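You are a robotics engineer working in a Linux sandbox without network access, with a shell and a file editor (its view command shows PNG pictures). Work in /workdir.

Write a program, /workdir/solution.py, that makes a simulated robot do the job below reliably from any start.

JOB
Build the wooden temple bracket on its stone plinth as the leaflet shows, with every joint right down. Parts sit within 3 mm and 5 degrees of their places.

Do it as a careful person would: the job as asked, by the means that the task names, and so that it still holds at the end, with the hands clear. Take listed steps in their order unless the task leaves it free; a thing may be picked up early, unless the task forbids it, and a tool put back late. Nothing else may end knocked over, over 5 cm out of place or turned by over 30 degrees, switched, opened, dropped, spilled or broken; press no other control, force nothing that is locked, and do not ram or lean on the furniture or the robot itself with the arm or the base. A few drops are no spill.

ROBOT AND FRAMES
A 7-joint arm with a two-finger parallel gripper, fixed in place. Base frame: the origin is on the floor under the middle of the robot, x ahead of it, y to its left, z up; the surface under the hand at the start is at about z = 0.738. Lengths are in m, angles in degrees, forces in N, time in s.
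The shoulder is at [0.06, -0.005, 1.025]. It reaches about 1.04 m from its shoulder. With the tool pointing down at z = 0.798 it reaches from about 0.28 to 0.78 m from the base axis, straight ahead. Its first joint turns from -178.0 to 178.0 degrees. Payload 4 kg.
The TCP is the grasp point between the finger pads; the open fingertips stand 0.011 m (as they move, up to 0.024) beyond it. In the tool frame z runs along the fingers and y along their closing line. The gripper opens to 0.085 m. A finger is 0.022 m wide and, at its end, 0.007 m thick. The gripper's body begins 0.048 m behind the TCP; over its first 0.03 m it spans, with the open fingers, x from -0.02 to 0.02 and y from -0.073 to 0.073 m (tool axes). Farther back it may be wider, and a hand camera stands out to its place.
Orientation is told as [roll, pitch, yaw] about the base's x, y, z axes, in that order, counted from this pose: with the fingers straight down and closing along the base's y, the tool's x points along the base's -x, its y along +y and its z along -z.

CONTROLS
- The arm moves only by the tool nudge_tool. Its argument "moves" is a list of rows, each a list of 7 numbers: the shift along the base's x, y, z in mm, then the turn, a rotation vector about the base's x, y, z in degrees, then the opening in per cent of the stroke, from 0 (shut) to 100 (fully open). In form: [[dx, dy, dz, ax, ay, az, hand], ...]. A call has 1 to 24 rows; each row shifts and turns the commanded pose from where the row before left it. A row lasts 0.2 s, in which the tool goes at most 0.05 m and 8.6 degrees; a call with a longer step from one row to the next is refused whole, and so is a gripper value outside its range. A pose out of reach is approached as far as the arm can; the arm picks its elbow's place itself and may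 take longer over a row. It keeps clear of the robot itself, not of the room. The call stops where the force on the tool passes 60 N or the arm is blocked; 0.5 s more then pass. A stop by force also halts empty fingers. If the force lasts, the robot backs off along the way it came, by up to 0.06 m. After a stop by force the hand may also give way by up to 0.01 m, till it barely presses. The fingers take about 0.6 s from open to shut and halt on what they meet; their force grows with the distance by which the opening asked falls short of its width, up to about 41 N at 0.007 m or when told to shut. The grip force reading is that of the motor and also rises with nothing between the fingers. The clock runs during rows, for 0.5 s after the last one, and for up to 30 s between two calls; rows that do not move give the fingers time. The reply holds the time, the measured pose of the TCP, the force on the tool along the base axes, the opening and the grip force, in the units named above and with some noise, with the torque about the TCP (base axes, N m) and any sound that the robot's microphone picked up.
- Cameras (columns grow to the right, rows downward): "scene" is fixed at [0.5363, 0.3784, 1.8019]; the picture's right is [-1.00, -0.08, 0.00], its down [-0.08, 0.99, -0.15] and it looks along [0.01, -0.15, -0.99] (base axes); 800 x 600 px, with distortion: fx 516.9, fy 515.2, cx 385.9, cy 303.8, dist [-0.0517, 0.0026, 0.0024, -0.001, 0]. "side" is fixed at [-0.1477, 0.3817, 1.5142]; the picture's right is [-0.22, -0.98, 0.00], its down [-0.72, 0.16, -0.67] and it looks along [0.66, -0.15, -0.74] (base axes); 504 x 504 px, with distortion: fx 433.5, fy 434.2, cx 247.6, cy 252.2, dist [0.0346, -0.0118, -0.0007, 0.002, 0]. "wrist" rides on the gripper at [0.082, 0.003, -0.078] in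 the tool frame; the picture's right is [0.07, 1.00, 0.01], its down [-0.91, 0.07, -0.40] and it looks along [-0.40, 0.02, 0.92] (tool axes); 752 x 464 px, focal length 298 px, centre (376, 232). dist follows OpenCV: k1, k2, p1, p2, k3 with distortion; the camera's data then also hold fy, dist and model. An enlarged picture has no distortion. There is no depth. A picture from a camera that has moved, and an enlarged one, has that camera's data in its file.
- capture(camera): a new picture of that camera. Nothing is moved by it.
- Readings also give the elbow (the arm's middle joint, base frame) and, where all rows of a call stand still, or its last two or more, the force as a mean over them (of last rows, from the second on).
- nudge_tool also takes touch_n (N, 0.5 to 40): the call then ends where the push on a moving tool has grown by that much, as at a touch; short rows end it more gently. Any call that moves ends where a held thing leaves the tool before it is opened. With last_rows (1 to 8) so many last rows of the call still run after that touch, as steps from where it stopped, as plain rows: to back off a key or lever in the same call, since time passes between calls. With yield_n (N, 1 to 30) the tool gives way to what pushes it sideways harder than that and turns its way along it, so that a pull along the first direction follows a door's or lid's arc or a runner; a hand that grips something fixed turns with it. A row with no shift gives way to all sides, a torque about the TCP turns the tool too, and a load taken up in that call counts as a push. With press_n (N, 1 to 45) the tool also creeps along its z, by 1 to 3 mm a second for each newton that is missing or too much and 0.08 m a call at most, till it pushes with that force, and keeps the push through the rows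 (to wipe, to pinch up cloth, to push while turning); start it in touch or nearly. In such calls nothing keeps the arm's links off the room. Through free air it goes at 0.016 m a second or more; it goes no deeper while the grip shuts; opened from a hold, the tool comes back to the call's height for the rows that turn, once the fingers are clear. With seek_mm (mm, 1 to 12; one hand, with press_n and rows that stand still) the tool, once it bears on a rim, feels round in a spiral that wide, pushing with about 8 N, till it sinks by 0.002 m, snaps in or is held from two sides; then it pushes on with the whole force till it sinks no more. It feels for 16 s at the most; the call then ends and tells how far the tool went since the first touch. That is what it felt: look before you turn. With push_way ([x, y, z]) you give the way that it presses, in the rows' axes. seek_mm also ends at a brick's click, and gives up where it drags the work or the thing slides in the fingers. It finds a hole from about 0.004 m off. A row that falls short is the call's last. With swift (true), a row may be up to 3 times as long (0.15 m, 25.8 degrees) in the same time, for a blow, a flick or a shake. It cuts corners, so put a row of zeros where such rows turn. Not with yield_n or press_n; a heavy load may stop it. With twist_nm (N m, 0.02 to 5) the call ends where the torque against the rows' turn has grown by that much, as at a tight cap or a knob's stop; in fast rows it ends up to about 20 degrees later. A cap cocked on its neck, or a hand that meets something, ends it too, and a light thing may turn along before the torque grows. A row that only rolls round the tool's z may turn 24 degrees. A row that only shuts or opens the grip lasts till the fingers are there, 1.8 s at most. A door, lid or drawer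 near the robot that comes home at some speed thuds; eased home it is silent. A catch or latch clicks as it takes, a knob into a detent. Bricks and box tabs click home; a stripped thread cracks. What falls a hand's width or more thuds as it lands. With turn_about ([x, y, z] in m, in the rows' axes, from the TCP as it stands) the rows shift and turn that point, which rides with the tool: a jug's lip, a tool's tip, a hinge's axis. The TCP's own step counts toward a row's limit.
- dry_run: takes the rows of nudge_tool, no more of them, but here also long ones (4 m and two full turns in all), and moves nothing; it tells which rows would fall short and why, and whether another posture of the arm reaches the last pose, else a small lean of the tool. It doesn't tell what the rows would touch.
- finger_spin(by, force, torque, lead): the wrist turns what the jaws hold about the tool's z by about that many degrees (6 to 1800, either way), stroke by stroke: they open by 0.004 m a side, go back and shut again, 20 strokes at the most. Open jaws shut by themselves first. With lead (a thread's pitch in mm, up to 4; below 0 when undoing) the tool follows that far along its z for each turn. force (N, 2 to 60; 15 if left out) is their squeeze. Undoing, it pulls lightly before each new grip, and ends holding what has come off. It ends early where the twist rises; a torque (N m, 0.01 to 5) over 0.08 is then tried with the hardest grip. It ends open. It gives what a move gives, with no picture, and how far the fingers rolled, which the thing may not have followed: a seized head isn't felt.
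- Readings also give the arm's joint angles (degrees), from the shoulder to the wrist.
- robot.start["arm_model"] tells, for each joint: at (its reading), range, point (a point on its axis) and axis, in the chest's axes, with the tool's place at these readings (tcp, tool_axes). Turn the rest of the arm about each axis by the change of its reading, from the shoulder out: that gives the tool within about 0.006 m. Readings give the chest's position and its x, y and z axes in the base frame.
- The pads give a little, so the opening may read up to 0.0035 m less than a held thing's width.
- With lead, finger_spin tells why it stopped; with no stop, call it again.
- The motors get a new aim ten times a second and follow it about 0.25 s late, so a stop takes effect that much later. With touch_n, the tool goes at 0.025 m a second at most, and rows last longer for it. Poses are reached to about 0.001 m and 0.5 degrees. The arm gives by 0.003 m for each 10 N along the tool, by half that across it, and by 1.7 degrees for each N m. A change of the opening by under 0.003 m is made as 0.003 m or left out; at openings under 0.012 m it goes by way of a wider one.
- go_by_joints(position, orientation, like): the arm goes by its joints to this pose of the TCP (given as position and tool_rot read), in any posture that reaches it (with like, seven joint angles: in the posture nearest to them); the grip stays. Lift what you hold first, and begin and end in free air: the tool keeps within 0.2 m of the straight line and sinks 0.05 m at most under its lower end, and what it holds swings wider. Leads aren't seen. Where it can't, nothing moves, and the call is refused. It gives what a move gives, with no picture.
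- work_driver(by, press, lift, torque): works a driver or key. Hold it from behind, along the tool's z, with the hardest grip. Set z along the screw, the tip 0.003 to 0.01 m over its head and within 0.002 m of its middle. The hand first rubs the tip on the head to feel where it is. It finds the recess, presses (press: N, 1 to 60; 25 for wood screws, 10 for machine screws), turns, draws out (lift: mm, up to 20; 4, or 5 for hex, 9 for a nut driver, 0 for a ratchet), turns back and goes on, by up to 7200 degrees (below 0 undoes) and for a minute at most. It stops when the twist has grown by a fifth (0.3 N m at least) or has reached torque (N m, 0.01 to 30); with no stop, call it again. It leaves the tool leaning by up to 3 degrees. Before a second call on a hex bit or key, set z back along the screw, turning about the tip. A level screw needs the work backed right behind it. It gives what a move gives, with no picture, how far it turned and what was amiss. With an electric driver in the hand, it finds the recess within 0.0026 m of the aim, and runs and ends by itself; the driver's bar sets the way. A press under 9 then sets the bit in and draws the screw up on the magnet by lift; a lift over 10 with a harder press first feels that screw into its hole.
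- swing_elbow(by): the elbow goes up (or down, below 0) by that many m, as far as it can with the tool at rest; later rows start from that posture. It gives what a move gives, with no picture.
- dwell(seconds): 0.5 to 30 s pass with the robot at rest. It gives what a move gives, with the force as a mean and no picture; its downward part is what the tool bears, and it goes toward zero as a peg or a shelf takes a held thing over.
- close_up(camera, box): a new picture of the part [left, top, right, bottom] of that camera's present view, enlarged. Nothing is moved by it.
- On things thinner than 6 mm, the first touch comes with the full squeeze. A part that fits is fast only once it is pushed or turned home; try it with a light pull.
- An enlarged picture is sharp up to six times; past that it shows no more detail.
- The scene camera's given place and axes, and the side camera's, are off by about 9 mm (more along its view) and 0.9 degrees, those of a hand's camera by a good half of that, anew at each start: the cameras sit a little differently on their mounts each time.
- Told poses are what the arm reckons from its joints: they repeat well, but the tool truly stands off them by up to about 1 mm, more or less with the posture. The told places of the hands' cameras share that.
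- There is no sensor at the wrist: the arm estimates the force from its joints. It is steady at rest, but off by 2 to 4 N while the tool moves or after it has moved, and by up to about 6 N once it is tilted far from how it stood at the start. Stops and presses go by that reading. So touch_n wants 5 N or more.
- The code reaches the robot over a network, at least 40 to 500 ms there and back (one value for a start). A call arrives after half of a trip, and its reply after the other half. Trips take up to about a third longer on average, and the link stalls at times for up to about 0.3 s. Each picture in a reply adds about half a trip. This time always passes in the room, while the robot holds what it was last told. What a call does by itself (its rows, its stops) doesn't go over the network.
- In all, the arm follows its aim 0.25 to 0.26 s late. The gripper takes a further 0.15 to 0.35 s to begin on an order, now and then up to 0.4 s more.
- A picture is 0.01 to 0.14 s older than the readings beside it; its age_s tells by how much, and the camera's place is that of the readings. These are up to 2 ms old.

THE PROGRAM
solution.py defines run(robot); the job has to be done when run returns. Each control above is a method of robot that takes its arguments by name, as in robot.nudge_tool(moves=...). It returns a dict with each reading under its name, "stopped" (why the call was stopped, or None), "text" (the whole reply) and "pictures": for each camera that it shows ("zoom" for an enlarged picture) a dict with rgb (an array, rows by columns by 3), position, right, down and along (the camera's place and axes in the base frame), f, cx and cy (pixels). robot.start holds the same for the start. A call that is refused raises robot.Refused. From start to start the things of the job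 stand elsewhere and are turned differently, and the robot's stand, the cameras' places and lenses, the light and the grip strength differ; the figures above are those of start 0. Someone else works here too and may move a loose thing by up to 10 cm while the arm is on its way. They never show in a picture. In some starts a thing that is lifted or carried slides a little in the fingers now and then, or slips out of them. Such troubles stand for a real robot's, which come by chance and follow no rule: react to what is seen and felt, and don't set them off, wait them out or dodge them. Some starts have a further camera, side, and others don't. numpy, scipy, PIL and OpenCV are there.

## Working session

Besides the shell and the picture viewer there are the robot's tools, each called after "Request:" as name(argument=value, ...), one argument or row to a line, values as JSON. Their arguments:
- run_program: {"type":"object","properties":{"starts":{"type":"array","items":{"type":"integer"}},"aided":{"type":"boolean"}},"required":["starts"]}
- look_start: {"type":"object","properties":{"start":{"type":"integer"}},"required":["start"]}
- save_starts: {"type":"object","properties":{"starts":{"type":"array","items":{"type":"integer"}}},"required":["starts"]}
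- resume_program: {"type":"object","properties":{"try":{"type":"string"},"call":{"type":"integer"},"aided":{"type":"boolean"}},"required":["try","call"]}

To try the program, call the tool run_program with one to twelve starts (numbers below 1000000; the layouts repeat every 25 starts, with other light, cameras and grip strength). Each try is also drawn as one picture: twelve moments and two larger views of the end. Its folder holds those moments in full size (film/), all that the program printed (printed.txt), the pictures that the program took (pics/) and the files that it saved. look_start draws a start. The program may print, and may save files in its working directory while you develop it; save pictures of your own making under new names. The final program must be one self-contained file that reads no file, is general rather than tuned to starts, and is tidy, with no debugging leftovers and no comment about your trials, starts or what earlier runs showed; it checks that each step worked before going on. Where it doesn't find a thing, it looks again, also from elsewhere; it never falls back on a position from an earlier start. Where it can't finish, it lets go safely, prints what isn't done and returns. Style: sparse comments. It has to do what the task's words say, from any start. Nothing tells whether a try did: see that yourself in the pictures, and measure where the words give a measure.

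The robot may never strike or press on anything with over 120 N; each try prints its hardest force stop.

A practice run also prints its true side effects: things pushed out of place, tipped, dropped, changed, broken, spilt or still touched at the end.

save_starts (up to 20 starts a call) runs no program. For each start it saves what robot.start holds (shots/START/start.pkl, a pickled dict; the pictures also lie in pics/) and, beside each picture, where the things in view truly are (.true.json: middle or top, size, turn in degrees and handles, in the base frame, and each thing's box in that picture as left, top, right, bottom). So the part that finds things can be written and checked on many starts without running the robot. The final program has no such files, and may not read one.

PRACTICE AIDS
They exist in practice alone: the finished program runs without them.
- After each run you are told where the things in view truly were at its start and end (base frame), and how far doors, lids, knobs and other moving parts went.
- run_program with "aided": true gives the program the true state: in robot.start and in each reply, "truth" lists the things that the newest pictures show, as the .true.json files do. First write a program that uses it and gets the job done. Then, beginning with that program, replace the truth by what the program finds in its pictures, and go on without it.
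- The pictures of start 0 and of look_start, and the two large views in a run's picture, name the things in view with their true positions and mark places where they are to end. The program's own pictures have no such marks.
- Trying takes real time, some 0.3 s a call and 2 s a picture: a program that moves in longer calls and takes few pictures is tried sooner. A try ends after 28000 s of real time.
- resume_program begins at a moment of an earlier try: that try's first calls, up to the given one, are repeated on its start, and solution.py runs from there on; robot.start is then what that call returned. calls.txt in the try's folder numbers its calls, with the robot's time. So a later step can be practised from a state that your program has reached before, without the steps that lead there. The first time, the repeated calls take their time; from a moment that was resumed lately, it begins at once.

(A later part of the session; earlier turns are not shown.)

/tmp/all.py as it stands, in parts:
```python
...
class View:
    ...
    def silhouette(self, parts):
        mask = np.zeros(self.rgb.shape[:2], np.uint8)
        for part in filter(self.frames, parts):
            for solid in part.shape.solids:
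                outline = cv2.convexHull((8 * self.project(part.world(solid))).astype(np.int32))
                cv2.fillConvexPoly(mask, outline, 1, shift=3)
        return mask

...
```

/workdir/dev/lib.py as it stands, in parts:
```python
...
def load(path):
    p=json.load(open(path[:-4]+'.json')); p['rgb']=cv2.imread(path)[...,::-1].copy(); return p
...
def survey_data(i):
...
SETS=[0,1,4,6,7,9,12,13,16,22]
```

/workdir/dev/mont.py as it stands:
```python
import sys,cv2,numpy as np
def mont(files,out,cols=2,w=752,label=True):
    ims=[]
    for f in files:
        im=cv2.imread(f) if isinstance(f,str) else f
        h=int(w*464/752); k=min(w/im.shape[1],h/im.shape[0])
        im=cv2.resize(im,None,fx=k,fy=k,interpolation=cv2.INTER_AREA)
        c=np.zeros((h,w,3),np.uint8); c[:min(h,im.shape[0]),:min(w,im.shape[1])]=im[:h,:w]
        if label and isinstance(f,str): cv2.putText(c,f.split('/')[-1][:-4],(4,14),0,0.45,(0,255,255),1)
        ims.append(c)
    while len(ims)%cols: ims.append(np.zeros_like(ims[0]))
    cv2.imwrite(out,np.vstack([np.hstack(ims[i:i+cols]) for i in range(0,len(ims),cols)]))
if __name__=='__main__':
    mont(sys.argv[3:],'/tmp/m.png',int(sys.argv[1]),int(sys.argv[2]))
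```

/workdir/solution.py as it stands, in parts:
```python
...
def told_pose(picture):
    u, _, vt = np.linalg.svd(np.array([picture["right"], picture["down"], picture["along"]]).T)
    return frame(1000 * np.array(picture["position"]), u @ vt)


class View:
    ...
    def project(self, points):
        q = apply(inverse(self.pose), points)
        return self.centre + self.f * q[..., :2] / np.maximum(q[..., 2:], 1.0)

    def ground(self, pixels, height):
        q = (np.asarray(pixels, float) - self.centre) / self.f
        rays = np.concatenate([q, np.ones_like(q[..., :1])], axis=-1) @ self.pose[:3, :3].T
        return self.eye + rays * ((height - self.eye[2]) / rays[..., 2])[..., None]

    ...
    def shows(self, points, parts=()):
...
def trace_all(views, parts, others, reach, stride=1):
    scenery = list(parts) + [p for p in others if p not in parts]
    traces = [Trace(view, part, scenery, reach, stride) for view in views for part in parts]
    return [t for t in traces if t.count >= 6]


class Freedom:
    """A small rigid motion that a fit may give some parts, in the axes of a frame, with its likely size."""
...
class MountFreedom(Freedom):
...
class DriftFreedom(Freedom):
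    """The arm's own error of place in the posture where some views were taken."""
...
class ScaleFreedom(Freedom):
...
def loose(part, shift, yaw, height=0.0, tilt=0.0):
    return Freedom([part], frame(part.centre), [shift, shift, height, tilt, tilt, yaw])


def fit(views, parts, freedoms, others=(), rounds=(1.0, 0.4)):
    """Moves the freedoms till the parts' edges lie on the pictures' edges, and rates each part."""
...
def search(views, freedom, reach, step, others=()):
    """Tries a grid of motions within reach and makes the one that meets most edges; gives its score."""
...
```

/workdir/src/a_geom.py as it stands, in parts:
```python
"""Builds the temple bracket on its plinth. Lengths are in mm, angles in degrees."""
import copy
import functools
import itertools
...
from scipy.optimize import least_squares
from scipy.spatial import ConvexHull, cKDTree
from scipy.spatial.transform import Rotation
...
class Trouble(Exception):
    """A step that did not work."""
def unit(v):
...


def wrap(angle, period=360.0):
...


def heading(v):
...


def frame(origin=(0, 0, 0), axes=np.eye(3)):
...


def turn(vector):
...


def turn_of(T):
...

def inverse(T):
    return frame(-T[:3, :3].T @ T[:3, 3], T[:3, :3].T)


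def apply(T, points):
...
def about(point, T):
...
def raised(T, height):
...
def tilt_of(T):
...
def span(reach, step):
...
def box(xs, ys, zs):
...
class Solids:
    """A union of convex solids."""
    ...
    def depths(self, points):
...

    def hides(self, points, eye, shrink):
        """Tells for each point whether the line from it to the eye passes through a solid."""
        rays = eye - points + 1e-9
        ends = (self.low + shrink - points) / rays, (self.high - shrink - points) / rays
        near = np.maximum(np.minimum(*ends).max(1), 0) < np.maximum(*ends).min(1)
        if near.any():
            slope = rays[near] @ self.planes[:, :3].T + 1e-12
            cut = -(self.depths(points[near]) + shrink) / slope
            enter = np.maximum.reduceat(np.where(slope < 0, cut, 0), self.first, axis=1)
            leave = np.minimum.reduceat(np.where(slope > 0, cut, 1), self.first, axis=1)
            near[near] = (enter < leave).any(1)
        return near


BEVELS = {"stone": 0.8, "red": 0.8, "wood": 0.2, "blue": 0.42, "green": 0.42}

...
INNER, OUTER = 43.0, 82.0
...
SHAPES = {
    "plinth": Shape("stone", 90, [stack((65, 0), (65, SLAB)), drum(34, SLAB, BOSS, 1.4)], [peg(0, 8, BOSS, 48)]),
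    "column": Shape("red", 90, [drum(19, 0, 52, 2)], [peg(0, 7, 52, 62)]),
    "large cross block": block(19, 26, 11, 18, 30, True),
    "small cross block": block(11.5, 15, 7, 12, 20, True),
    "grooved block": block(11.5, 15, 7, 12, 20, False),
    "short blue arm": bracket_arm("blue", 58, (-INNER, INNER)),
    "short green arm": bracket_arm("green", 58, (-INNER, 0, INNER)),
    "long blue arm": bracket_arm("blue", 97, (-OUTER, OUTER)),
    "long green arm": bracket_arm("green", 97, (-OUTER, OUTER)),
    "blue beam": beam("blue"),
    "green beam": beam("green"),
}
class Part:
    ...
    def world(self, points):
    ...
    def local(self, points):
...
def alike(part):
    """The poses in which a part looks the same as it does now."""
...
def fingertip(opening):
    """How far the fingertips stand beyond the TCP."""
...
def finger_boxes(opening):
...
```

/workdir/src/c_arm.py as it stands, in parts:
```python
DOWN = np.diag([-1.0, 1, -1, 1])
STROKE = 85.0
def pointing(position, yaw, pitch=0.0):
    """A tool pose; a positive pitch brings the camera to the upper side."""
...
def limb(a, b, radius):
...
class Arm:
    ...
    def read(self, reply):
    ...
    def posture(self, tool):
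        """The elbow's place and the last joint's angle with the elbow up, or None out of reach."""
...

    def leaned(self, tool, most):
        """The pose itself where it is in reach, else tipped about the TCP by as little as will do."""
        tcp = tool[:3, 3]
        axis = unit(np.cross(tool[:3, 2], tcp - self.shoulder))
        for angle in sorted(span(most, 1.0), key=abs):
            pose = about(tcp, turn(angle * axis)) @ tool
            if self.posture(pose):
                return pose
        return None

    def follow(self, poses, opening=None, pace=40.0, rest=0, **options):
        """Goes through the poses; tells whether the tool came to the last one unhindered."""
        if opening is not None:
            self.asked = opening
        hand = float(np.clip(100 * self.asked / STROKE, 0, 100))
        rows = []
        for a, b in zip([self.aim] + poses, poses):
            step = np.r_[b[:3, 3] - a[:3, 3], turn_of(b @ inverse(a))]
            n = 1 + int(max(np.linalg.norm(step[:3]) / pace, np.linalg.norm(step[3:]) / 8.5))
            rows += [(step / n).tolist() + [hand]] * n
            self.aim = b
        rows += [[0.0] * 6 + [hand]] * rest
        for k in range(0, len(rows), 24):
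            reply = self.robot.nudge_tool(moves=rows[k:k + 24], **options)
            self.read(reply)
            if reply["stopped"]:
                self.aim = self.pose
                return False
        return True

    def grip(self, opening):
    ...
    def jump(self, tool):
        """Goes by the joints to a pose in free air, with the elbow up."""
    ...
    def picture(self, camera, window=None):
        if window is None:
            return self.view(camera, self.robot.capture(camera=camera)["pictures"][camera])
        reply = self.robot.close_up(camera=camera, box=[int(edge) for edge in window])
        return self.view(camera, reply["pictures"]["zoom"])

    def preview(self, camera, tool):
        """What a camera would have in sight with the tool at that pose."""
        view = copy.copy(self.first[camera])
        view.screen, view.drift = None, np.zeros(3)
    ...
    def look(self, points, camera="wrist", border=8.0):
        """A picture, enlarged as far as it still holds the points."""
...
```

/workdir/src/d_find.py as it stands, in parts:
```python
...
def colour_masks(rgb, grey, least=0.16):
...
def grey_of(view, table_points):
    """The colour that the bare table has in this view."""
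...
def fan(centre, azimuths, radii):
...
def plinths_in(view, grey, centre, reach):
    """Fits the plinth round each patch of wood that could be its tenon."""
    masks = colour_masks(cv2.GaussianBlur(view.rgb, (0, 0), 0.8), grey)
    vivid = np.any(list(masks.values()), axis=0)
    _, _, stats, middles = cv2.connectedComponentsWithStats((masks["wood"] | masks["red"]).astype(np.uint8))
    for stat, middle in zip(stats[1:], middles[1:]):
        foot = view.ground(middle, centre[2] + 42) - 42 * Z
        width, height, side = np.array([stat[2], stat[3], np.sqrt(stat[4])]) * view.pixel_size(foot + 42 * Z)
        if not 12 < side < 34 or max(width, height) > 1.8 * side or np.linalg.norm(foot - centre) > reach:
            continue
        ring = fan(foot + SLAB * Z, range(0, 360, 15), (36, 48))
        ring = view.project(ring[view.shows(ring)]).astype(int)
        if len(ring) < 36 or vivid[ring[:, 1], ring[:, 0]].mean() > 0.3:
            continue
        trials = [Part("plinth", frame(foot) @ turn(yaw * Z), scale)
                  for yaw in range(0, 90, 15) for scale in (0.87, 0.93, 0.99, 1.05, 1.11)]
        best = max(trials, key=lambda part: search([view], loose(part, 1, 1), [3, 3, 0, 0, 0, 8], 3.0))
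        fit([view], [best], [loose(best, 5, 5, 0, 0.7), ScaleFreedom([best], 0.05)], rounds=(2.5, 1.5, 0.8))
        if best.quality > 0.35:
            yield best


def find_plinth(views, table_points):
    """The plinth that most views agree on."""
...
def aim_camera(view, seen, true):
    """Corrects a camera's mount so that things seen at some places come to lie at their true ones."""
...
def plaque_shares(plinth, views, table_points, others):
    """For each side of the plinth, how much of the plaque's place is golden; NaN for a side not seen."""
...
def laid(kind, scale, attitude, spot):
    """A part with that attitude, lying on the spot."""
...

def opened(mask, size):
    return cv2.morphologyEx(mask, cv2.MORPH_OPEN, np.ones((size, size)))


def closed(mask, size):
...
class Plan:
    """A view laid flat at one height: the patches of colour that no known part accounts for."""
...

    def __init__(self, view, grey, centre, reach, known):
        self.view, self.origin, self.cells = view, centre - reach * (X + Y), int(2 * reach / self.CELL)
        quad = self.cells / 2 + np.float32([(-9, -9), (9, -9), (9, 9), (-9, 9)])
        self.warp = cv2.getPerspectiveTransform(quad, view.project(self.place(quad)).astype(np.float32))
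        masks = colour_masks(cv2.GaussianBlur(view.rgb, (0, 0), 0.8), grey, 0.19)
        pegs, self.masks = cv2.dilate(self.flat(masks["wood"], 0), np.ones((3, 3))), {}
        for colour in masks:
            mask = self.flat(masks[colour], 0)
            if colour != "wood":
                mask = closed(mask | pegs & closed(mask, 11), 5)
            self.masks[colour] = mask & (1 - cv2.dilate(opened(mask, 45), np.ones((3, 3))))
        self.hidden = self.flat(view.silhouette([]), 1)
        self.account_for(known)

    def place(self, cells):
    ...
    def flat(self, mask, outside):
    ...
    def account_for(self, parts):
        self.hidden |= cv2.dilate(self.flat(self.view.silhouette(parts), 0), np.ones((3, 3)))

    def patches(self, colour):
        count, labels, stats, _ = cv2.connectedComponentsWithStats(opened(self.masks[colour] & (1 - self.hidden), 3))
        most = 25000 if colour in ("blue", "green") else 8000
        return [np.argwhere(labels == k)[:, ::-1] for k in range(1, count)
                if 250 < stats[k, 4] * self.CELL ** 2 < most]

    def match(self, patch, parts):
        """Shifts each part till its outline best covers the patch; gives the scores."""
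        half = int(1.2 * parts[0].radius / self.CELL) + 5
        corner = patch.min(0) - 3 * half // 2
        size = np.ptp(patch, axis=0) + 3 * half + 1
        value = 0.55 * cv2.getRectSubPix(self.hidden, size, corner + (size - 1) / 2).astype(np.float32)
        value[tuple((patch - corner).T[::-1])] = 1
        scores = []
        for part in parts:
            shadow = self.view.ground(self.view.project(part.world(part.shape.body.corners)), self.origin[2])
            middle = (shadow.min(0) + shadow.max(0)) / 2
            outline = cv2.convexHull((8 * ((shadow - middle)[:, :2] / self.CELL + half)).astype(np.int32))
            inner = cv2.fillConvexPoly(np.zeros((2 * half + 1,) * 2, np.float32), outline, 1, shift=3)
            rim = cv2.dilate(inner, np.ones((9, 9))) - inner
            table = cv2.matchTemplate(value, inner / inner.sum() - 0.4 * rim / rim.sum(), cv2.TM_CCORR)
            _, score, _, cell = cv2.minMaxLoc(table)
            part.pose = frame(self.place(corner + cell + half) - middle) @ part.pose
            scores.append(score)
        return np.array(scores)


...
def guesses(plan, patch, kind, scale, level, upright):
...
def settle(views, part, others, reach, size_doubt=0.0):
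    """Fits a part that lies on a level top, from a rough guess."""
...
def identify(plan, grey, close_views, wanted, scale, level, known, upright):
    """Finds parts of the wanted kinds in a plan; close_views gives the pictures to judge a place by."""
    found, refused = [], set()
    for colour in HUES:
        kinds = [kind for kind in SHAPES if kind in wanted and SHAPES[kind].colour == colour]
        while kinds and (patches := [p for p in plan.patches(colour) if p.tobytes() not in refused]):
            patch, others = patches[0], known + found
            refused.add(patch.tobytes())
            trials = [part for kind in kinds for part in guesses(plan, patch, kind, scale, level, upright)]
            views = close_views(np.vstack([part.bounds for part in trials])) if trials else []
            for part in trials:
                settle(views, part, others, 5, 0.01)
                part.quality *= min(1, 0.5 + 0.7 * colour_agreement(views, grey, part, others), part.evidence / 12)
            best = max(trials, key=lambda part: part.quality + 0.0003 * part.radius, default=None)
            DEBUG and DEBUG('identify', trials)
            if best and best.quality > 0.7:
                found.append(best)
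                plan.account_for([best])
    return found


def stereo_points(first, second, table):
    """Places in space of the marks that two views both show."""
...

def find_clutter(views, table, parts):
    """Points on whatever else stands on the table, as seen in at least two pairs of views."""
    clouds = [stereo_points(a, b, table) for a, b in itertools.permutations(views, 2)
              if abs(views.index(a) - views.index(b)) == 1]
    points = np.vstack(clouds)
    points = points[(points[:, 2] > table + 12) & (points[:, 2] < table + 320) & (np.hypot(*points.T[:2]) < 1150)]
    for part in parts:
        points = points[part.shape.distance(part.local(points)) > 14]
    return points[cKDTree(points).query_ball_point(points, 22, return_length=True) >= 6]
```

View /tmp/m.png

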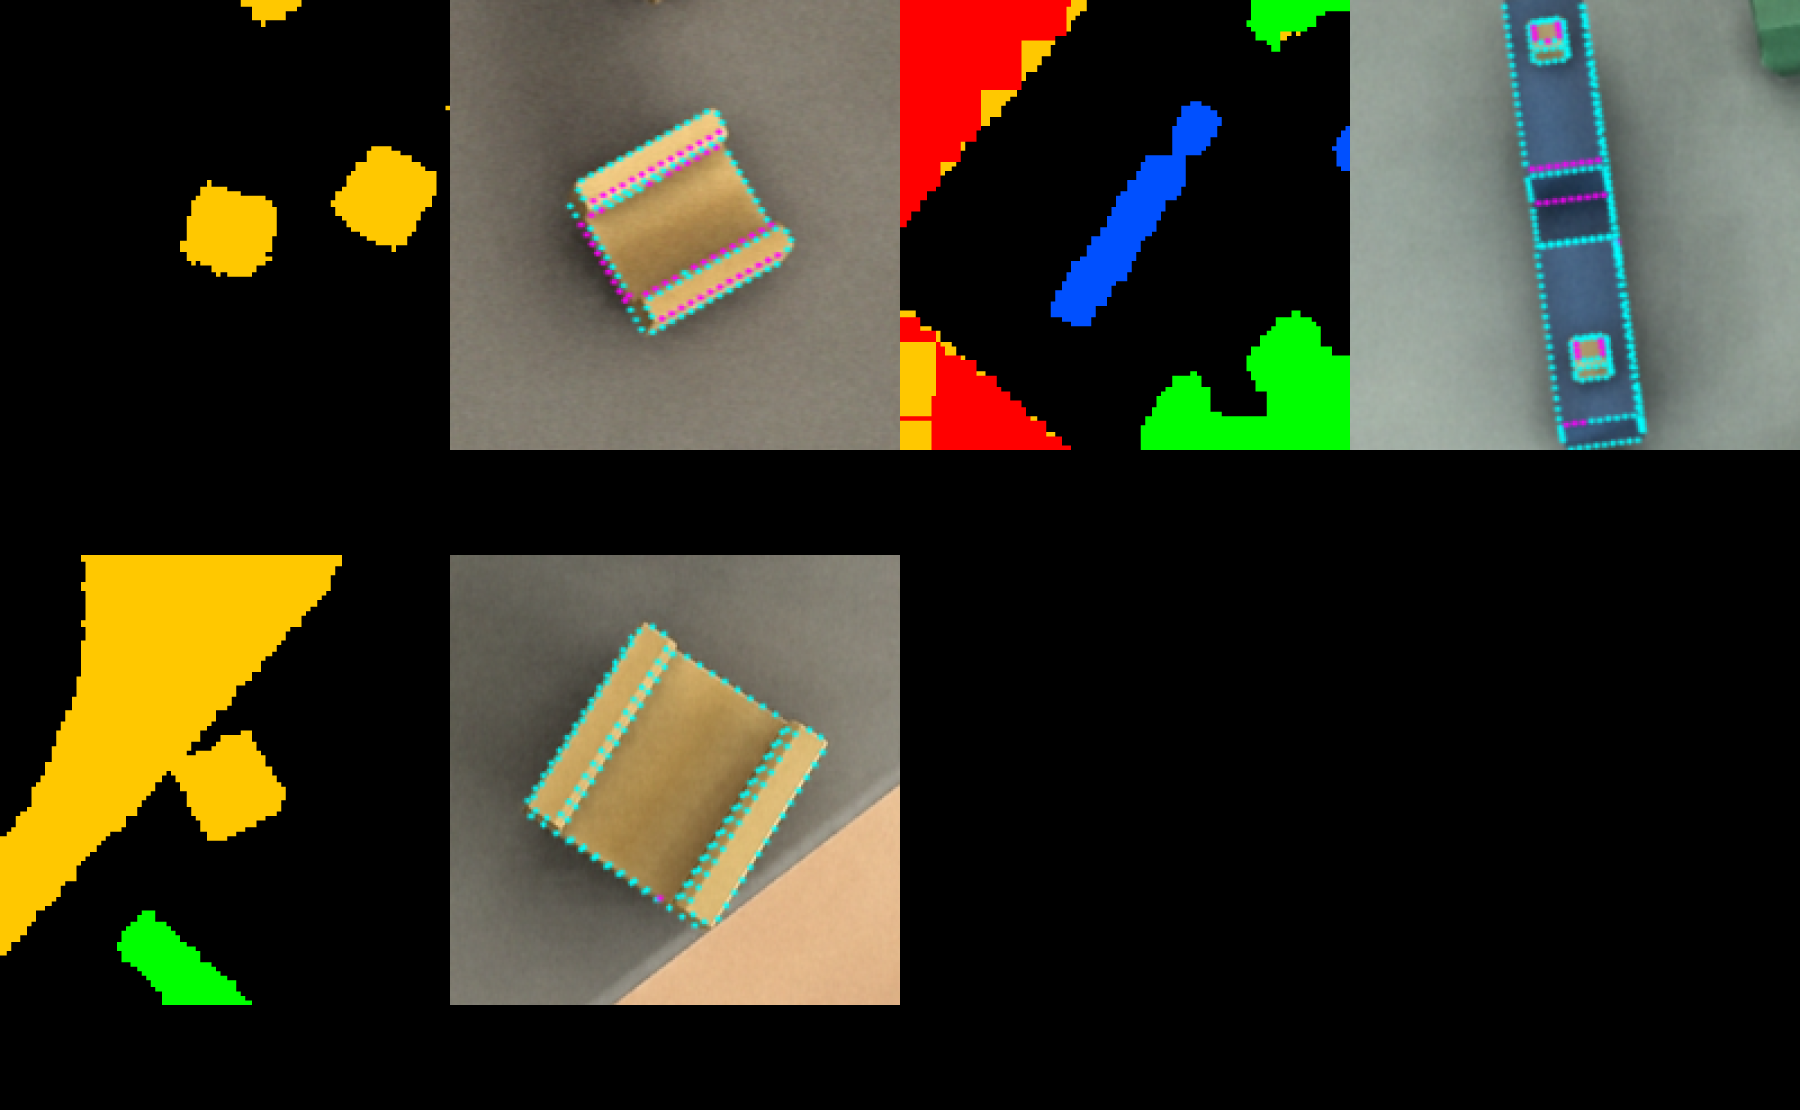

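```bash
cd /workdir && python - <<'E'
s=open('src/d_find.py').read()
a=s.index('        masks = colour_masks(cv2.GaussianBlur(view.rgb, (0, 0), 0.8), grey, 0.19)'); b=s.index('        self.hidden = self.flat(view.sil')
s=s[:a]+'''        masks = colour_masks(cv2.GaussianBlur(view.rgb, (0, 0), 0.8), grey)
        masks = {colour: self.flat(mask, 0) for colour, mask in masks.items()}
        pegs, floor = widened(masks["wood"], 3), widened(opened(masks["wood"] | masks["red"], 45), 3)
        self.masks = {colour: (mask if colour == "wood" else closed(mask | pegs & closed(mask, 11), 5)) & (1 - floor)
                      for colour, mask in masks.items()}
'''+s[b:]
s=s.replace('''def opened(''','''def widened(mask, size):
    return cv2.dilate(mask, np.ones((size, size)))


def opened(''')
s=s.replace("cv2.dilate(self.flat(self.view.silhouette(parts), 0), np.ones((3, 3)))","widened(self.flat(self.view.silhouette(parts), 0), 3)")
s=s.replace("cv2.dilate(inner, np.ones((9, 9))) - inner","widened(inner, 9) - inner")
s=s.replace('''        count, labels, stats, _ = cv2.connectedComponentsWithStats(opened(self.masks[colour] & (1 - self.hidden), 3))
        most = 25000 if colour in ("blue", "green") else 8000
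        return [np.argwhere(labels == k)[:, ::-1] for k in range(1, count)
                if 250 < stats[k, 4] * self.CELL ** 2 < most]
''','''        mask = opened(self.masks[colour] & (1 - self.hidden), 3)
        gap, most = (7, 25000) if colour in ("blue", "green") else (1, 8000)
        labels = cv2.connectedComponents(widened(mask, gap))[1] * mask
        areas = np.bincount(labels.ravel()) * self.CELL ** 2
        return [np.argwhere(labels == k)[:, ::-1] for k in range(1, len(areas)) if 250 < areas[k] < most]
''')
s=s.replace("def __init__(self, view, grey, centre, reach, known):","def __init__(self, view, grey, centre, reach, known, clutter):")
s=s.replace('''        self.account_for(known)
''','''        tall = clutter[clutter[:, 2] > centre[2] + 70]
        for cell in (view.ground(view.project(tall[view.shows(tall)]), centre[2]) - self.origin)[:, :2] / self.CELL:
            cv2.circle(self.hidden, cell.astype(int).tolist(), 7, 1, -1)
        self.account_for(known)
''')
s=s.replace('''            trials = [part for kind in kinds for part in guesses(plan, patch, kind, scale, level, upright)]
''','''            if np.hypot(*plan.place(patch.mean(0))[:2]) > 1000:
                continue
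            trials = [part for kind in kinds for part in guesses(plan, patch, kind, scale, level, upright)]
''').replace("best.quality > 0.7:","best.quality > 0.62:")
a=s.index('def find_clutter')
s=s[:a]+'''def find_clutter(views, table):
    """Points on whatever stands on the table, from a row of views."""
    pairs = list(zip(views, views[1:])) + list(zip(views[1:], views))
    points = np.vstack([stereo_points(a, b, table) for a, b in pairs])
    points = points[(points[:, 2] > table + 12) & (points[:, 2] < table + 320) & (np.hypot(*points.T[:2]) < 1150)]
    return points[cKDTree(points).query_ball_point(points, 25, return_length=True) >= 6]
'''
open('src/d_find.py','w').write(s)

s=open('src/a_geom.py').read()
a=s.index('    def hides(self, points, eye, shrink)'); b=s.index('BEVELS =')
s=s[:a]+'''    def crossings(self, points, rays, grow):
        """How far along each ray, as a share of it, the last solid ends; 0 where the ray meets none."""
        slope = rays @ self.planes[:, :3].T + 1e-12
        cut = (grow - self.depths(points)) / slope
        enter = np.maximum.reduceat(np.where(slope < 0, cut, 0), self.first, axis=1)
        leave = np.minimum.reduceat(np.where(slope > 0, cut, 1), self.first, axis=1)
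        return (leave * (enter < leave)).max(1)

    def hides(self, points, eye, shrink):
        """Tells for each point whether the line from it to the eye passes through a solid."""
        rays = eye - points + 1e-9
        ends = (self.low + shrink - points) / rays, (self.high - shrink - points) / rays
        near = np.maximum(np.minimum(*ends).max(1), 0) < np.maximum(*ends).min(1)
        if near.any():
            near[near] = self.crossings(points[near], rays[near], -shrink) > 0
        return near


'''+s[b:]
open('src/a_geom.py','w').write(s)

s=open('src/c_arm.py').read()
s=s.replace('''        if window is None:
            return self.view(camera, self.robot.capture(camera=camera)["pictures"][camera])
        reply = self.robot.close_up(camera=camera, box=[int(edge) for edge in window])
        return self.view(camera, reply["pictures"]["zoom"])
''','''        if window is None:
            picture = self.robot.capture(camera=camera)["pictures"][camera]
        else:
            picture = self.robot.close_up(camera=camera, box=[int(edge) for edge in window])["pictures"]["zoom"]
        if camera == "wrist":
            self.pose = told_pose(picture) @ inverse(self.camera)
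        return self.view(camera, picture)
''')
s=s.replace('''                self.aim = self.pose
                return False
''','''                DEBUG and DEBUG('stopped', reply['stopped'], self.force)
                self.aim = self.pose
                return False
''')
open('src/c_arm.py','w').write(s)
E
cat > src/e_plan.py <<'E'


@functools.lru_cache(None)
def fingers(opening):
    return Solids(finger_boxes(opening))


@functools.lru_cache(None)
def envelope(kind, scale):
    return Solids([scale * SHAPES[kind].bounds])


class Space:
    """What the hand and its load have to keep clear of."""

    def __init__(self, arm, table, parts, clutter):
        self.arm, self.table = arm, table
        skins = [part.world(part.shape.skin) for part in parts]
        self.points = np.vstack([clutter, *skins])
        self.doubt = np.zeros(len(self.points))
        self.doubt[:len(clutter)] = np.where(clutter[:, 2] > table + 70, 18, 10)
        self.housing = Solids([box((-38, 38), (-44, 44), (-150, -76)),
                               limb(-135 * Z, -(arm.hand + 45) * Z, 52),
                               box((0, 82), (-48, 48), (-205, -140)),
                               arm.camera[:3, 3] + box((-24, 24), (-21, 21), (-40, 10))])
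        self.forearm = Solids([limb(0 * Z, arm.fore * Z, 70)])

    def passage(self, solids, pose, margin, ray):
        offsets = self.points - apply(pose, solids.middle)
        share = np.clip(offsets @ ray / (ray @ ray), 0, 1)
        near = np.linalg.norm(offsets - share[:, None] * ray, axis=1) < solids.radius + margin + self.doubt
        if not near.any():
            return 0.0
        points = apply(inverse(pose), self.points[near])
        return solids.crossings(points, -ray @ pose[:3, :3], margin + self.doubt[near, None]).max()

    def blocked(self, tool, opening, margin, load=None, ray=500 * Z):
        """How far the hand must go along the ray till nothing more is in its way; 0 where all is free."""
        bodies = [(fingers(round(opening)), tool, margin), (self.housing, tool, margin + 3)]
        if load is not None:
            bodies.append((envelope(load.kind, load.scale), tool @ load.pose, 1.5 * margin - 6))
        if posture := self.arm.posture(tool):
            wrist = self.arm.wrist(tool)
            bodies.append((self.forearm, frame(wrist) @ turn_between(Z, posture[0] - wrist), margin))
        sunk = self.table + margin - min(apply(tool, solids.corners)[:, 2].min() for solids, _, _ in bodies[:2])
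        return max(sunk, np.linalg.norm(ray) * max(self.passage(*body, ray) for body in bodies))

    def route(self, start, goal, opening, load):
        """Poses up to the goal that pass over all that is on the way, no higher than need be."""
        shift = goal[:3, 3] - start[:3, 3]
        for swing in sorted(wrap(heading(goal[:, 1]) - heading(start[:, 1])) + span(360, 360), key=abs)[:2]:
            rest = turn_of(inverse(turn(swing * Z) @ start) @ goal)
            n = 1 + int(max(np.linalg.norm(shift) / 24, np.hypot(swing, np.linalg.norm(rest)) / 7.5))
            line = [frame(start[:3, 3] + t * shift, (turn(t * swing * Z) @ start @ turn(t * rest))[:3, :3])
                    for t in np.linspace(0, 1, 2 * n + 1)]
            margins = np.minimum(11, 1 + 4 * (n - np.abs(span(n, 1))))
            lifts = np.zeros(len(line))
            for _ in range(6):
                poses = [self.arm.leaned(raised(pose, lift), 70) for pose, lift in zip(line, lifts)]
                if any(pose is None for pose in poses):
                    break
                if np.abs(np.diff([self.arm.posture(pose)[1] for pose in poses])).max() > 90:
                    break
                more = np.array([self.blocked(p, opening, m, load) for p, m in zip(poses, margins)])
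                if more.max() < 1:
                    return poses[::2] + [goal]
                lifts = np.maximum(lifts, ndimage.maximum_filter1d((lifts + more + 2) * (more > 0), 5))
                lifts = np.minimum(np.maximum.accumulate(lifts), np.maximum.accumulate(lifts[::-1])[::-1])
        raise Trouble("no free way for the hand")

    def workable(self, tool, rise, lean=0):
        """The lean that the arm needs to work at a pose and to rise from it; None if it can't."""
        poses = [self.arm.leaned(tool, lean), self.arm.leaned(raised(tool, rise), 1.5 * lean)]
        if any(pose is None or abs(self.arm.posture(pose)[1]) > 172 for pose in poses):
            return None
        return np.linalg.norm(turn_of(poses[1] @ inverse(tool)))

    def room(self, tool, width, load=None):
        """The widest of a few gaps that the fingers can keep to a part here; None if there's no room."""
        for gap, margin in ((7, 3), (4.5, 2.5), (3, 1.5), (1.8, 0.5)):
            if not self.blocked(tool, width + 2 * gap, margin, load):
                return gap
        return None


GRIP_DEPTHS = {"column": (24,), "large cross block": (22,), "small cross block": (16,), "grooved block": (15, 11),
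               "short blue arm": (10,), "short green arm": (10,), "long blue arm": (13, 9),
               "long green arm": (13, 9), "blue beam": (10, 7), "green beam": (13, 10, 7)}


class Grasp:
    def __init__(self, part, tool, width, depth, cost):
        self.part, self.hold = part, inverse(tool) @ part.pose
        self.width, self.depth, self.cost, self.gap = width, depth, cost, None

    @property
    def tool(self):
        return self.part.pose @ inverse(self.hold)


def grasps(part):
    """Ways to take a part by two of its sides, each with a cost for how far it is from the handiest."""
    axes = part.pose[:3, :3].T
    closings = [sign * axis for axis in axes for sign in (1, -1)]
    if part.kind == "column":
        level = unit(np.cross(axes[2], Z) + 1e-3 * axes[0])
        closings = [apply(turn(a * axes[2]), level) for a in range(0, 360, 30 if abs(axes[2, 2]) > 0.9 else 180)]
    for closing in closings:
        if abs(closing[2]) > 0.6:
            continue
        down = unit(closing * closing[2] - Z)
        square = frame(part.world(part.shape.body.middle), np.c_[np.cross(closing, down), closing, down])
        length, width, height = np.ptp(apply(inverse(square), part.world(part.shape.body.corners)), axis=0)
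        if width > 62:
            continue
        # Off the middle, the fingers miss an arm's notch and the camera sees a beam's end.
        offsets = {0: 0.0}
        if "arm" in part.kind:
            offsets = {-23: 0.0, 23: 0.4} | ({-42: 0.7, 42: 0.9, -60: 2.0, 60: 2.0} if length > 150 else {})
        elif "beam" in part.kind:
            offsets = {30: 0.0, 42: 0.4, 0: 0.8, -30: 0.6, -44: 0.8, 55: 1.2, -56: 1.4}
        for (offset, cost), pitch, (shallow, depth) in itertools.product(
                offsets.items(), (15, 0, 30, -15, 45, -30, 53, 60, 68), enumerate(GRIP_DEPTHS[part.kind])):
            depth = min(depth * part.scale, height - 3.5)
            sine, cosine = np.sin(np.radians(abs(pitch))), np.cos(np.radians(pitch))
            pad = (offset * part.scale, 0, depth - height / 2 - 11 * sine - 6 * cosine)
            tool = square @ frame(pad) @ turn(pitch * Y) @ frame((6 - fingertip(width)) * Z)
            yield Grasp(part, tool, width, depth, cost + ((pitch - 8) / 25) ** 2 + shallow * (1 + 2 * sine))


def cheapest(candidates, judge):
    """The candidate with the least whole cost; judge gives its further cost and a result, or None."""
    best = np.inf, None, None
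    for candidate in sorted(candidates, key=lambda c: c.cost):
        if candidate.cost >= best[0] - 0.25:
            break
        verdict = judge(candidate)
        if verdict and candidate.cost + verdict[0] < best[0]:
            best = candidate.cost + verdict[0], candidate, verdict[1]
    return best


class Seat:
    """A part's place over the plinth, whose plaque faces -y; entry is how far the part sinks into its joint."""

    def __init__(self, step, kind, x, y, z, yaw, entry):
        self.step, self.kind, self.entry = step, kind, entry
        self.model = Part(kind, frame((x, y, z)) @ turn(yaw * Z), 1.0)
        self.part, self.joints = None, []


def leaflet():
    def ring(radius, yaw):
        return [(radius * x, radius * y, yaw + 90 * abs(y)) for x, y in ((1, 0), (-1, 0), (0, 1), (0, -1))]

    middle, across = [(0, 0, 0)], [(0, 0, 90)]
    steps = [("plinth", 0, 0, middle), ("column", 30, 18, middle), ("large cross block", 82, 10, middle),
             ("short blue arm", 100, 12, middle), ("short green arm", 100, 24, across),
             ("small cross block", 124, 6, middle), ("grooved block", 124, 6, ring(INNER, 0)),
             ("long blue arm", 136, 8, middle), ("long green arm", 136, 24, across),
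             ("grooved block", 160, 6, ring(OUTER, 90)),
             ("blue beam", 172, 8, ring(OUTER, 90)[2:]), ("green beam", 172, 20, ring(OUTER, 90)[:2])]
    seats = [Seat(number, kind, x, y, z, yaw, entry)
             for number, (kind, z, entry, places) in enumerate(steps, 1) for x, y, yaw in places]
    for lower, upper in itertools.combinations(seats, 2):
        skin = upper.model.world(upper.model.shape.skin)
        touching = skin[lower.model.shape.distance(lower.model.local(skin)) < 0.05]
        if len(touching) > 3:
            upper.joints.append((lower, (touching.min(0) + touching.max(0)) / 2))
    return seats
E
cat > src/f_site.py <<'E'


class Site:
    """What is known of the table, the loose parts and the tower."""

    def __init__(self, arm):
        self.arm, self.seats = arm, leaflet()
        self.loose, self.held, self.clutter = [], None, np.zeros((0, 3))
        self.table, self.scale = 738.0, 1.0
        scene = arm.first["scene"]
        self.bearing = heading(scene.ground(scene.centre, self.table) - arm.shoulder)
        self.table_points = fan(np.r_[arm.shoulder[:2], self.table], self.bearing + span(26, 2), range(440, 700, 15))

    @property
    def plinth(self):
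        return self.seats[0].part

    @property
    def tower(self):
        return [seat.part for seat in self.seats if seat.part]

    @property
    def parts(self):
        return self.tower + self.loose

    def missing(self):
        needed = collections.Counter(seat.kind for seat in self.seats if not seat.part)
        return needed - collections.Counter(part.kind for part in self.loose + [self.held] if part)

    def space(self, without=None, also=()):
        return Space(self.arm, self.table, [p for p in self.parts if p is not without] + list(also), self.clutter)

    def travel(self, goal, opening=None):
        arm = self.arm
        widest = arm.opening if opening is None else max(arm.opening, opening)
        poses = self.space().route(arm.aim, goal, widest, self.held)
        if opening is not None and opening > arm.opening + 1 and not arm.follow([poses.pop(0)]):
            raise Trouble("the hand was stopped on its way")
        if not arm.follow(poses, opening, rest=2):
            raise Trouble("the hand was stopped on its way")

    def lookout(self, azimuth):
        """A pose high over the table's near side from which the hand's camera looks across it."""
        azimuth += self.bearing
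        out = apply(turn(azimuth * Z), X)
        place = np.r_[self.arm.shoulder[:2], self.table + 300] + 450 * out
        return about(place, turn(30 * np.cross(out, Z))) @ pointing(place, azimuth - 90, 12)

    def vantage(self, target, side, distance, slant):
        """A free pose from which the hand's camera sees the target from that side, or None."""
        eye = target + distance * apply(turn(side * Z) @ turn(slant * Y), Z)
        space = self.space()
        for twist, off in itertools.product((0, 25, -25, 180, 90, -90), (20, 33, 8)):
            tool = turn((side + 180) * Z) @ DOWN @ turn(-slant * Y) @ turn(twist * Z) @ turn(off * Y)
            tool = frame(eye - apply(tool, self.arm.camera[:3, 3])) @ tool
            if space.workable(tool, 0) is not None and not space.blocked(tool, STROKE, 18):
                return tool
        return None

    def view_from(self, target, side, distance, slant):
        tool = self.vantage(target, side, distance, slant)
        if tool is None:
            return []
        self.travel(tool, STROKE)
        return [self.arm.picture("wrist")]

    def survey(self):
        arm, sweep = self.arm, []
        self.seats[0].part = None
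        arm.follow([raised(arm.aim, max(self.table + 310 - arm.aim[2, 3], 0))], STROKE)
        arm.jump(self.lookout(-50))
        for azimuth in range(-50, 51, 10):
            arm.follow([self.lookout(azimuth)], rest=2)
            sweep.append(arm.picture("wrist"))
        self.seats[0].part = find_plinth(sweep, self.table_points)
        if not self.plinth:
            raise Trouble("the plinth is not to be seen")
        self.clutter = find_clutter(sweep, self.table)
        views = sweep + self.circle_plinth()
        self.calibrate_on_plinth(views)
        self.clutter = find_clutter(sweep, self.table)
        self.aim_fixed_cameras()
        self.look_round()
        self.calibrate_on_parts(views)
        self.find_front(views)
        for part in self.parts:
            self.clutter = self.clutter[part.shape.distance(part.local(self.clutter)) > 16]
        self.area = Delaunay([part.centre[:2] for part in self.parts])

    def circle_plinth(self):
        centre, views = self.plinth.centre, []
        back = heading(self.arm.shoulder - centre)
        for side, distance, slant in ((-25, 290, 15), (-45, 220, 35), (-100, 230, 30), (-150, 300, 0),
                                      (-190, 220, 15), (-250, 230, 30), (-290, 300, 20), (-325, 220, 35)):
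            views += self.view_from(centre, back + side, distance, slant)
        return views

    def sight_plinth(self, view, reach):
        found = plinths_in(view, grey_of(view, self.table_points), self.plinth.pose[:3, 3], reach)
        return max(found, key=lambda part: part.quality, default=None)

    def calibrate_on_plinth(self, views):
        plinth, used = self.plinth, []
        for view in views:
            if seen := self.sight_plinth(view, 45):
                view.drift = plinth.centre - view.eye - (seen.centre - view.eye) * plinth.scale / seen.scale
                used.append(view)
        freedoms = [loose(plinth, 15, 3, 15), ScaleFreedom([plinth], 0.05),
                    MountFreedom(self.arm.mounts["wrist"], [5, 5, 7, 0.6, 0.6, 0.6])]
        fit(used, [plinth], freedoms + [DriftFreedom([view], 0.3) for view in used], rounds=(2.5, 1.5, 0.8, 0.4))
        DEBUG and DEBUG('plinth', len(used), plinth.quality, np.abs([view.drift for view in used]).max())
        if len(used) < 6 or views[-1] not in used or np.abs([view.drift for view in used]).max() > 3:
            raise Trouble("the views of the plinth don't agree")
        self.table, self.scale = plinth.pose[2, 3], plinth.scale

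    def aim_fixed_cameras(self):
        self.travel(self.lookout(-45))
        view = self.arm.picture("scene")
        if seen := self.sight_plinth(view, 80):
            aim_camera(view, seen.at(nearest(alike(seen), self.plinth.pose)).bounds, self.plinth.bounds)

    def calibrate_on_parts(self, views):
        seen = {part: part.centre for part in self.parts}
        for part in self.loose:
            settle(views, part, self.parts, 9)
        parts = [self.plinth] + [part for part in self.loose if part.quality > 0.55]
        freedoms = [Freedom(self.parts, np.eye(4), [0, 0, 3, 0, 0, 0]), ScaleFreedom(self.loose, 0.02),
                    ScaleFreedom([self.plinth], 0.02), MountFreedom(self.arm.mounts["wrist"], [3, 3, 3, 0.4, 0.4, 0.4])]
        freedoms += [loose(part, 3, 3) for part in parts] + [DriftFreedom([view], 0.15) for view in views]
        fit(views, parts, freedoms, self.parts, rounds=(1.2, 0.6, 0.4))
        self.table, self.scale = self.plinth.pose[2, 3], parts[-1].scale
        self.plinth.scale = self.scale
        aim_camera(self.arm.first["scene"], np.array([seen[p] for p in parts]), np.array([p.centre for p in parts]))
        DEBUG and DEBUG('calibrated', self.table, self.scale, np.sort([p.quality for p in self.loose]), self.missing())

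    def find_front(self, views):
        """Turns the plinth's frame so that the plaque faces its -y."""
        plinth = self.plinth
        for side, slant in [(None, 0)] + list(itertools.product(range(4), (40, 30))):
            if side is not None:
                views = self.view_from(plinth.centre, heading(plinth.pose[:, 0]) + 90 * side - 90, 260, slant)
            shares = np.nan_to_num(plaque_shares(plinth, views, self.table_points, self.loose))
            DEBUG and DEBUG('plaque', shares)
            if shares.max() > 0.6:
                plinth.pose = plinth.pose @ turn(90 * shares.argmax() * Z)
                return
        raise Trouble("the plinth's plaque is not to be seen")

    def look_round(self):
        """Checks the loose parts from above, with the arm to either side, and finds those that are missing."""
        azimuth = heading(self.arm.pose[:3, 3] - self.arm.shoulder) - self.bearing
        for side in (-45, 45) if azimuth < 0 else (45, -45):
            self.travel(self.lookout(side), STROKE)
            self.look_with("scene")
            if not self.missing():
                return

    def look_with(self, camera):
        whole, tiles = self.arm.picture(camera), {}
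        grey, size = grey_of(whole, self.table_points), whole.size // (2 if camera == "wrist" else 4)

        def close_views(points):
            pixels = whole.project(points)
            low, high = np.clip([(pixels.min(0) - 4) // size, (pixels.max(0) + 4) // size], 0, whole.size // size - 1)
            cells = list(itertools.product(*(range(int(a), int(b) + 1) for a, b in zip(low, high))))
            for cell in cells:
                if cell not in tiles:
                    tiles[cell] = self.arm.picture(camera, np.r_[size * cell, size * cell + size])
            return [tiles[cell] for cell in cells]

        for part in list(self.loose):
            if whole.shows(part.corners, [p for p in self.parts if p is not part]).mean() > 0.8:
                twin = part.at(part.pose)
                settle(close_views(part.bounds), twin, [p for p in self.parts if p is not part], 3, 0.01)
                if twin.quality < 0.55:
                    DEBUG and DEBUG('gone', part.kind, twin.quality)
                    self.loose.remove(part)
        plan = Plan(whole, grey, self.plinth.pose[:3, 3] + 14 * Z, 620, self.parts, self.clutter)
        for upright in (True, False):
            found = identify(plan, grey, close_views, self.missing(), self.scale, self.table, self.parts, upright)
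            for part in sorted(found, key=lambda p: -p.quality):
                if part.kind in self.missing():
                    DEBUG and DEBUG('found', part.kind, part.centre, part.quality, tilt_of(part.pose))
                    self.loose.append(part)
E
cat > src/g_build.py <<'E'


HOVER = 24.0


class Builder(Site):
    def nominal(self, seat):
        pose = seat.model.pose
        return Part(seat.kind, self.plinth.pose @ frame(self.scale * pose[:3, 3], pose[:3, :3]), self.scale)

    def target(self, seat):
        """Where a part must go to meet the parts below as they really sit, as square as their play allows."""
        part = self.nominal(seat)
        points = self.plinth.world([point for _, point in seat.joints])
        motions = [lower.part.pose @ inverse(self.nominal(lower).pose) for lower, _ in seat.joints]
        shifts = np.array([apply(motion, point) - point for motion, point in zip(motions, points)])
        levers = (points - points.mean(0)) * (1, 1, 0)
        if np.abs(levers).max() > 20:
            yaw = np.degrees(np.cross(levers, shifts)[:, 2].sum() / (levers ** 2).sum())
            play = 0.0 if "beam" in seat.kind else 0.3
        else:
            yaw, play = np.mean([turn_of(motion)[2] for motion in motions]), 2.0
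        yaw -= np.clip(yaw, -play, play)
        return part.at(frame(shifts.mean(0)) @ about(points.mean(0), turn(yaw * Z)) @ part.pose)

    def placing(self, space, held, width, seat):
        """The least cost of seating a part that is held so, and the part's pose for it."""
        options = []
        for pose in alike(self.nominal(seat)):
            tool = pose @ inverse(held)
            lean = space.workable(tool, seat.entry + 4, 8) if tool[2, 2] < -0.65 else None
            if lean is not None and not space.blocked(self.arm.leaned(tool, 8), width + 7, 1.2):
                options.append((0.6 * lean + (abs(self.arm.posture(self.arm.leaned(tool, 8))[1]) / 300) ** 2, pose))
        return min(options, key=lambda option: option[0], default=None)

    def picking(self, space, grasp):
        """The further cost of taking a part so, or None if the hand can't."""
        if space.workable(grasp.tool, grasp.depth + HOVER) is None:
            return None
        grasp.gap = space.room(grasp.tool, grasp.width, grasp.part.at(grasp.hold))
        return grasp.gap and 8 / grasp.gap ** 2

    def plan_direct(self, part, seat, instead=None, also=()):
        space, later = self.space(instead or part), self.space(instead or part, also)

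        def judge(grasp):
            cost = self.picking(later, grasp)
            placing = cost and self.placing(space, grasp.hold, grasp.width, seat)
            return placing and (cost + placing[0], placing[1])

        return cheapest([grasp for grasp in grasps(part) if grasp.hold[2, 2] < -0.65], judge)

    def free_spots(self, space, held, width, attitude, start):
        """Places on the table where a held part can be set down in that attitude, the nearest first."""
        centre = self.plinth.pose[:3, 3]
        spots = centre + box(span(400, 20), span(400, 20), [0])
        away, out = np.linalg.norm(spots - centre, axis=1), np.linalg.norm((spots - self.arm.shoulder)[:, :2], axis=1)
        room = cKDTree(space.points[:, :2]).query(spots[:, :2])[0]
        costs = np.linalg.norm(spots - start, axis=1) + 0.5 * away - 5 * np.minimum(room, 65)
        good = (self.area.find_simplex(spots[:, :2]) >= 0) & (away > 170) & (out < 700) & (room > 24)
        for spot in spots[good][np.argsort(costs[good])][:60]:
            for yaw in sorted(span(165, 15), key=abs):
                part = laid(held.kind, self.scale, turn(yaw * Z) @ attitude, spot)
                tool = part.pose @ inverse(held.pose)
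                if (space.workable(tool, 40) is not None and not space.blocked(tool, width + 10, 2.5)
                        and not space.passage(envelope(part.kind, part.scale), part.pose, 12, 500 * Z)):
                    yield part

    def plan_staging(self, part, seat, also=()):
        """A grasp and a place on the table from which the part can be taken better."""
        space = self.space(part)

        def judge(grasp):
            if cost := self.picking(space, grasp):
                attitude = turn(heading(part.pose[:, 0]) * Z)
                spots = self.free_spots(space, part.at(grasp.hold), grasp.width, attitude, part.centre)
                for there in itertools.islice(spots, 0, 60, 5):
                    if self.plan_direct(there, seat, part, also)[1]:
                        return cost, there
            return None

        return cheapest(grasps(part), judge)

    def locate(self, part):
        """Looks closely at a loose part and at those beside it."""
        near = [p for p in self.loose if p is not part and p.shape.distance(p.local([self.arm.pose[:3, 3]]))[0] < 60]
        view = self.arm.look(part.bounds, border=22)
        before = part.at(part.pose)
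        search([view], loose(part, 1, 1), [7, 7, 0, 0, 0, 3 if part.shape.is_bar else 10], 1.2, self.parts)
        fit([view], [part], [loose(part, 3, 5, 0.5, 0.1)], self.parts)
        DEBUG and DEBUG('locate', part.kind, part.centre - before.centre, part.quality, view=view, parts=[part])
        if part.quality < 0.6:
            self.loose.remove(part)
            raise Trouble(f"the {part.kind} is not where it was")

    def see_held(self, view, others=()):
        """Measures how the part sits in the fingers."""
        tool, held = self.arm.pose, self.held
        pads = tool @ frame((fingertip(self.arm.opening) - 7) * Z)
        spin = 4 if held.kind == "column" else 0
        trials = []
        for reach, pitch in ((1.5, 0), (9, 0), (9, -9), (9, 9), (12, -20), (12, 20)):
            part = held.at(pads @ turn(pitch * Y) @ inverse(pads) @ tool @ held.pose)
            search([view], Freedom([part], pads, [1] * 6), [reach, 1, reach, 0, min(reach, 6), 0], reach / 9 + 0.6, others)
            fit([view], [part], [Freedom([part], pads, [1, 0.5, 1, 0.15, 1, 0.25]),
                                 Freedom([part], part.pose, [0, 0, 0, 0, 0, spin])], others)
            trials.append(part)
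            if part.quality > 0.8:
                break
        part = max(trials, key=lambda p: p.quality + 0.05 * (p is trials[0]))
        DEBUG and DEBUG('held', (inverse(tool) @ part.pose)[:3, 3] - held.pose[:3, 3], turn_of(inverse(tool) @ part.pose @ inverse(held.pose)), [p.quality for p in trials])
        if part.quality < 0.55:
            raise Trouble(f"the {held.kind} does not sit right in the fingers")
        held.pose = inverse(tool) @ part.pose
        return part

    def pick(self, grasp):
        arm, part = self.arm, grasp.part
        self.travel(raised(grasp.tool, grasp.depth + HOVER), grasp.width + 2 * grasp.gap)
        self.locate(part)
        arm.follow([raised(grasp.tool, grasp.depth + 8)], rest=1)
        if not arm.follow([grasp.tool], pace=4, touch_n=9):
            arm.follow([raised(arm.aim, grasp.depth + HOVER)])
            raise Trouble(f"the fingers met something at the {part.kind}")
        arm.grip(0)
        DEBUG and DEBUG('gripped', arm.opening, grasp.width, arm.force)
        if not -4.5 < arm.opening - grasp.width < 2:
            self.let_go(grasp.width + 2 * grasp.gap, grasp.depth + HOVER)
            raise Trouble(f"the fingers missed the {part.kind}")
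        self.loose.remove(part)
        self.held = part.at(grasp.hold)
        if not arm.follow([raised(arm.aim, 14)], pace=7):
            raise Trouble(f"the {part.kind} did not come up")

    def let_go(self, opening, rise):
        arm = self.arm
        arm.grip(opening)
        self.held = None
        poses = [arm.leaned(raised(arm.aim, height), 25) for height in np.linspace(0, rise, 6)[1:]]
        arm.follow([pose for pose in poses if pose is not None], pace=10, rest=1)

    def set_down(self, there):
        arm = self.arm
        self.travel(raised(there.pose @ inverse(self.held.pose), 16))
        self.see_held(arm.look(self.held.at(arm.pose @ self.held.pose).bounds), self.parts)
        arm.follow([raised(there.pose @ inverse(self.held.pose), 6)])
        arm.follow([there.pose @ inverse(self.held.pose)], pace=2, touch_n=7)
        self.let_go(arm.opening + 10, 35)
        self.loose.append(there)

    def see_tower(self, view, parts, others=()):
        """Brings the tower as a whole, and the given parts of it, into line with a picture."""
        tower, axis = self.tower, frame(self.plinth.centre)
        before = self.plinth.centre
        search([view], Freedom(tower, axis, [1] * 6), [2, 2, 1, 0, 0, 0], 1.0, others)
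        freedoms = [Freedom(tower, axis, [1, 1, 1, 0, 0, 0.03]), Freedom(tower[1:], axis, [0.1, 0.1, 0, 0, 0, 0.5])]
        freedoms += [loose(part, 0.3, 0.5 if part.shape.is_bar else 1.5) for part in parts if part is not self.plinth]
        fit([view], tower, freedoms, [*others, *self.loose])
        quality = np.average([p.quality for p in tower], weights=[p.evidence + 1e-6 for p in tower])
        DEBUG and DEBUG('tower', self.plinth.centre - before, quality, [p.quality for p in parts], view=view, parts=tower + list(others))
        if quality < 0.45 or any(p.quality < 0.45 and p.evidence > 25 for p in parts):
            raise Trouble("the tower is not as it was")

    def sight(self, seat, way):
        """Sees the held part and its seat in one picture; gives the part and where it has to go."""
        arm, lower = self.arm, [lower.part for lower, _ in seat.joints]
        part = self.held.at(arm.pose @ self.held.pose)
        view = arm.look(np.vstack([part.bounds, self.nominal(seat).bounds]), border=8 if part.shape.is_bar else 22)
        part = self.see_held(view, self.tower)
        self.see_tower(view, lower, [part])
        goal = part.at(nearest(alike(self.target(seat)), way))
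        DEBUG and DEBUG('  sight', goal.local(part.pose[:3, 3]), turn_of(inverse(goal.pose) @ part.pose), 'F', arm.force)
        return part, goal

    def over(self, goal, height):
        tool = raised(goal.pose @ inverse(self.held.pose), height)
        leaned = self.arm.leaned(tool, 15, goal.pose[:3, 3] + height * Z)
        if leaned is None:
            raise Trouble("the seat is out of reach")
        return leaned

    def insert(self, seat, way):
        arm, entry = self.arm, seat.entry * self.scale
        goal = self.held.at(nearest(alike(self.target(seat)), way))
        self.travel(self.over(goal, entry + 16))
        part, goal = self.sight(seat, way)
        arm.follow([self.over(goal, entry + 3)], pace=8, rest=2)
        part, goal = self.sight(seat, way)
        arm.follow([self.over(goal, height) for height in np.linspace(entry + 2, 0, int(entry / 1.5) + 3)], touch_n=8, rest=1)
        part, goal = self.sight(seat, way)
        if abs(part.centre[2] - goal.centre[2]) > 2:
            arm.follow([self.over(goal, entry + 8)], pace=4)
            raise Trouble(f"the {seat.kind} does not go down")
        self.let_go(arm.opening + 7, 32)
        seat.part = part.at(nearest(alike(goal), self.nominal(seat).pose))
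        self.check_seat(seat)

    def check_seat(self, seat):
        part = seat.part
        view = self.arm.look(part.bounds, border=8 if part.shape.is_bar else 25)
        self.see_tower(view, [part] + [lower.part for lower, _ in seat.joints])
        twin = part.at(part.pose)
        fit([view], [twin], [loose(twin, 2, 2, 2, 2)], [p for p in self.tower if p is not part])
        DEBUG and DEBUG('SEATED', seat.kind, self.nominal(seat).local(twin.pose[:3, 3]), turn_of(inverse(self.nominal(seat).pose) @ twin.pose), twin.quality)

    def fill(self, seat):
        parts = [part for part in self.loose if part.kind == seat.kind]
        if not parts:
            raise Trouble(f"no {seat.kind} is to be seen")
        part = min(parts, key=lambda p: np.linalg.norm(p.centre - self.plinth.centre))
        cost, grasp, way = self.plan_direct(part, seat)
        DEBUG and DEBUG('=== plan', seat.kind, cost, grasp and (grasp.gap, grasp.depth, 180 - tilt_of(grasp.hold), grasp.hold[:3, 3]))
        if grasp:
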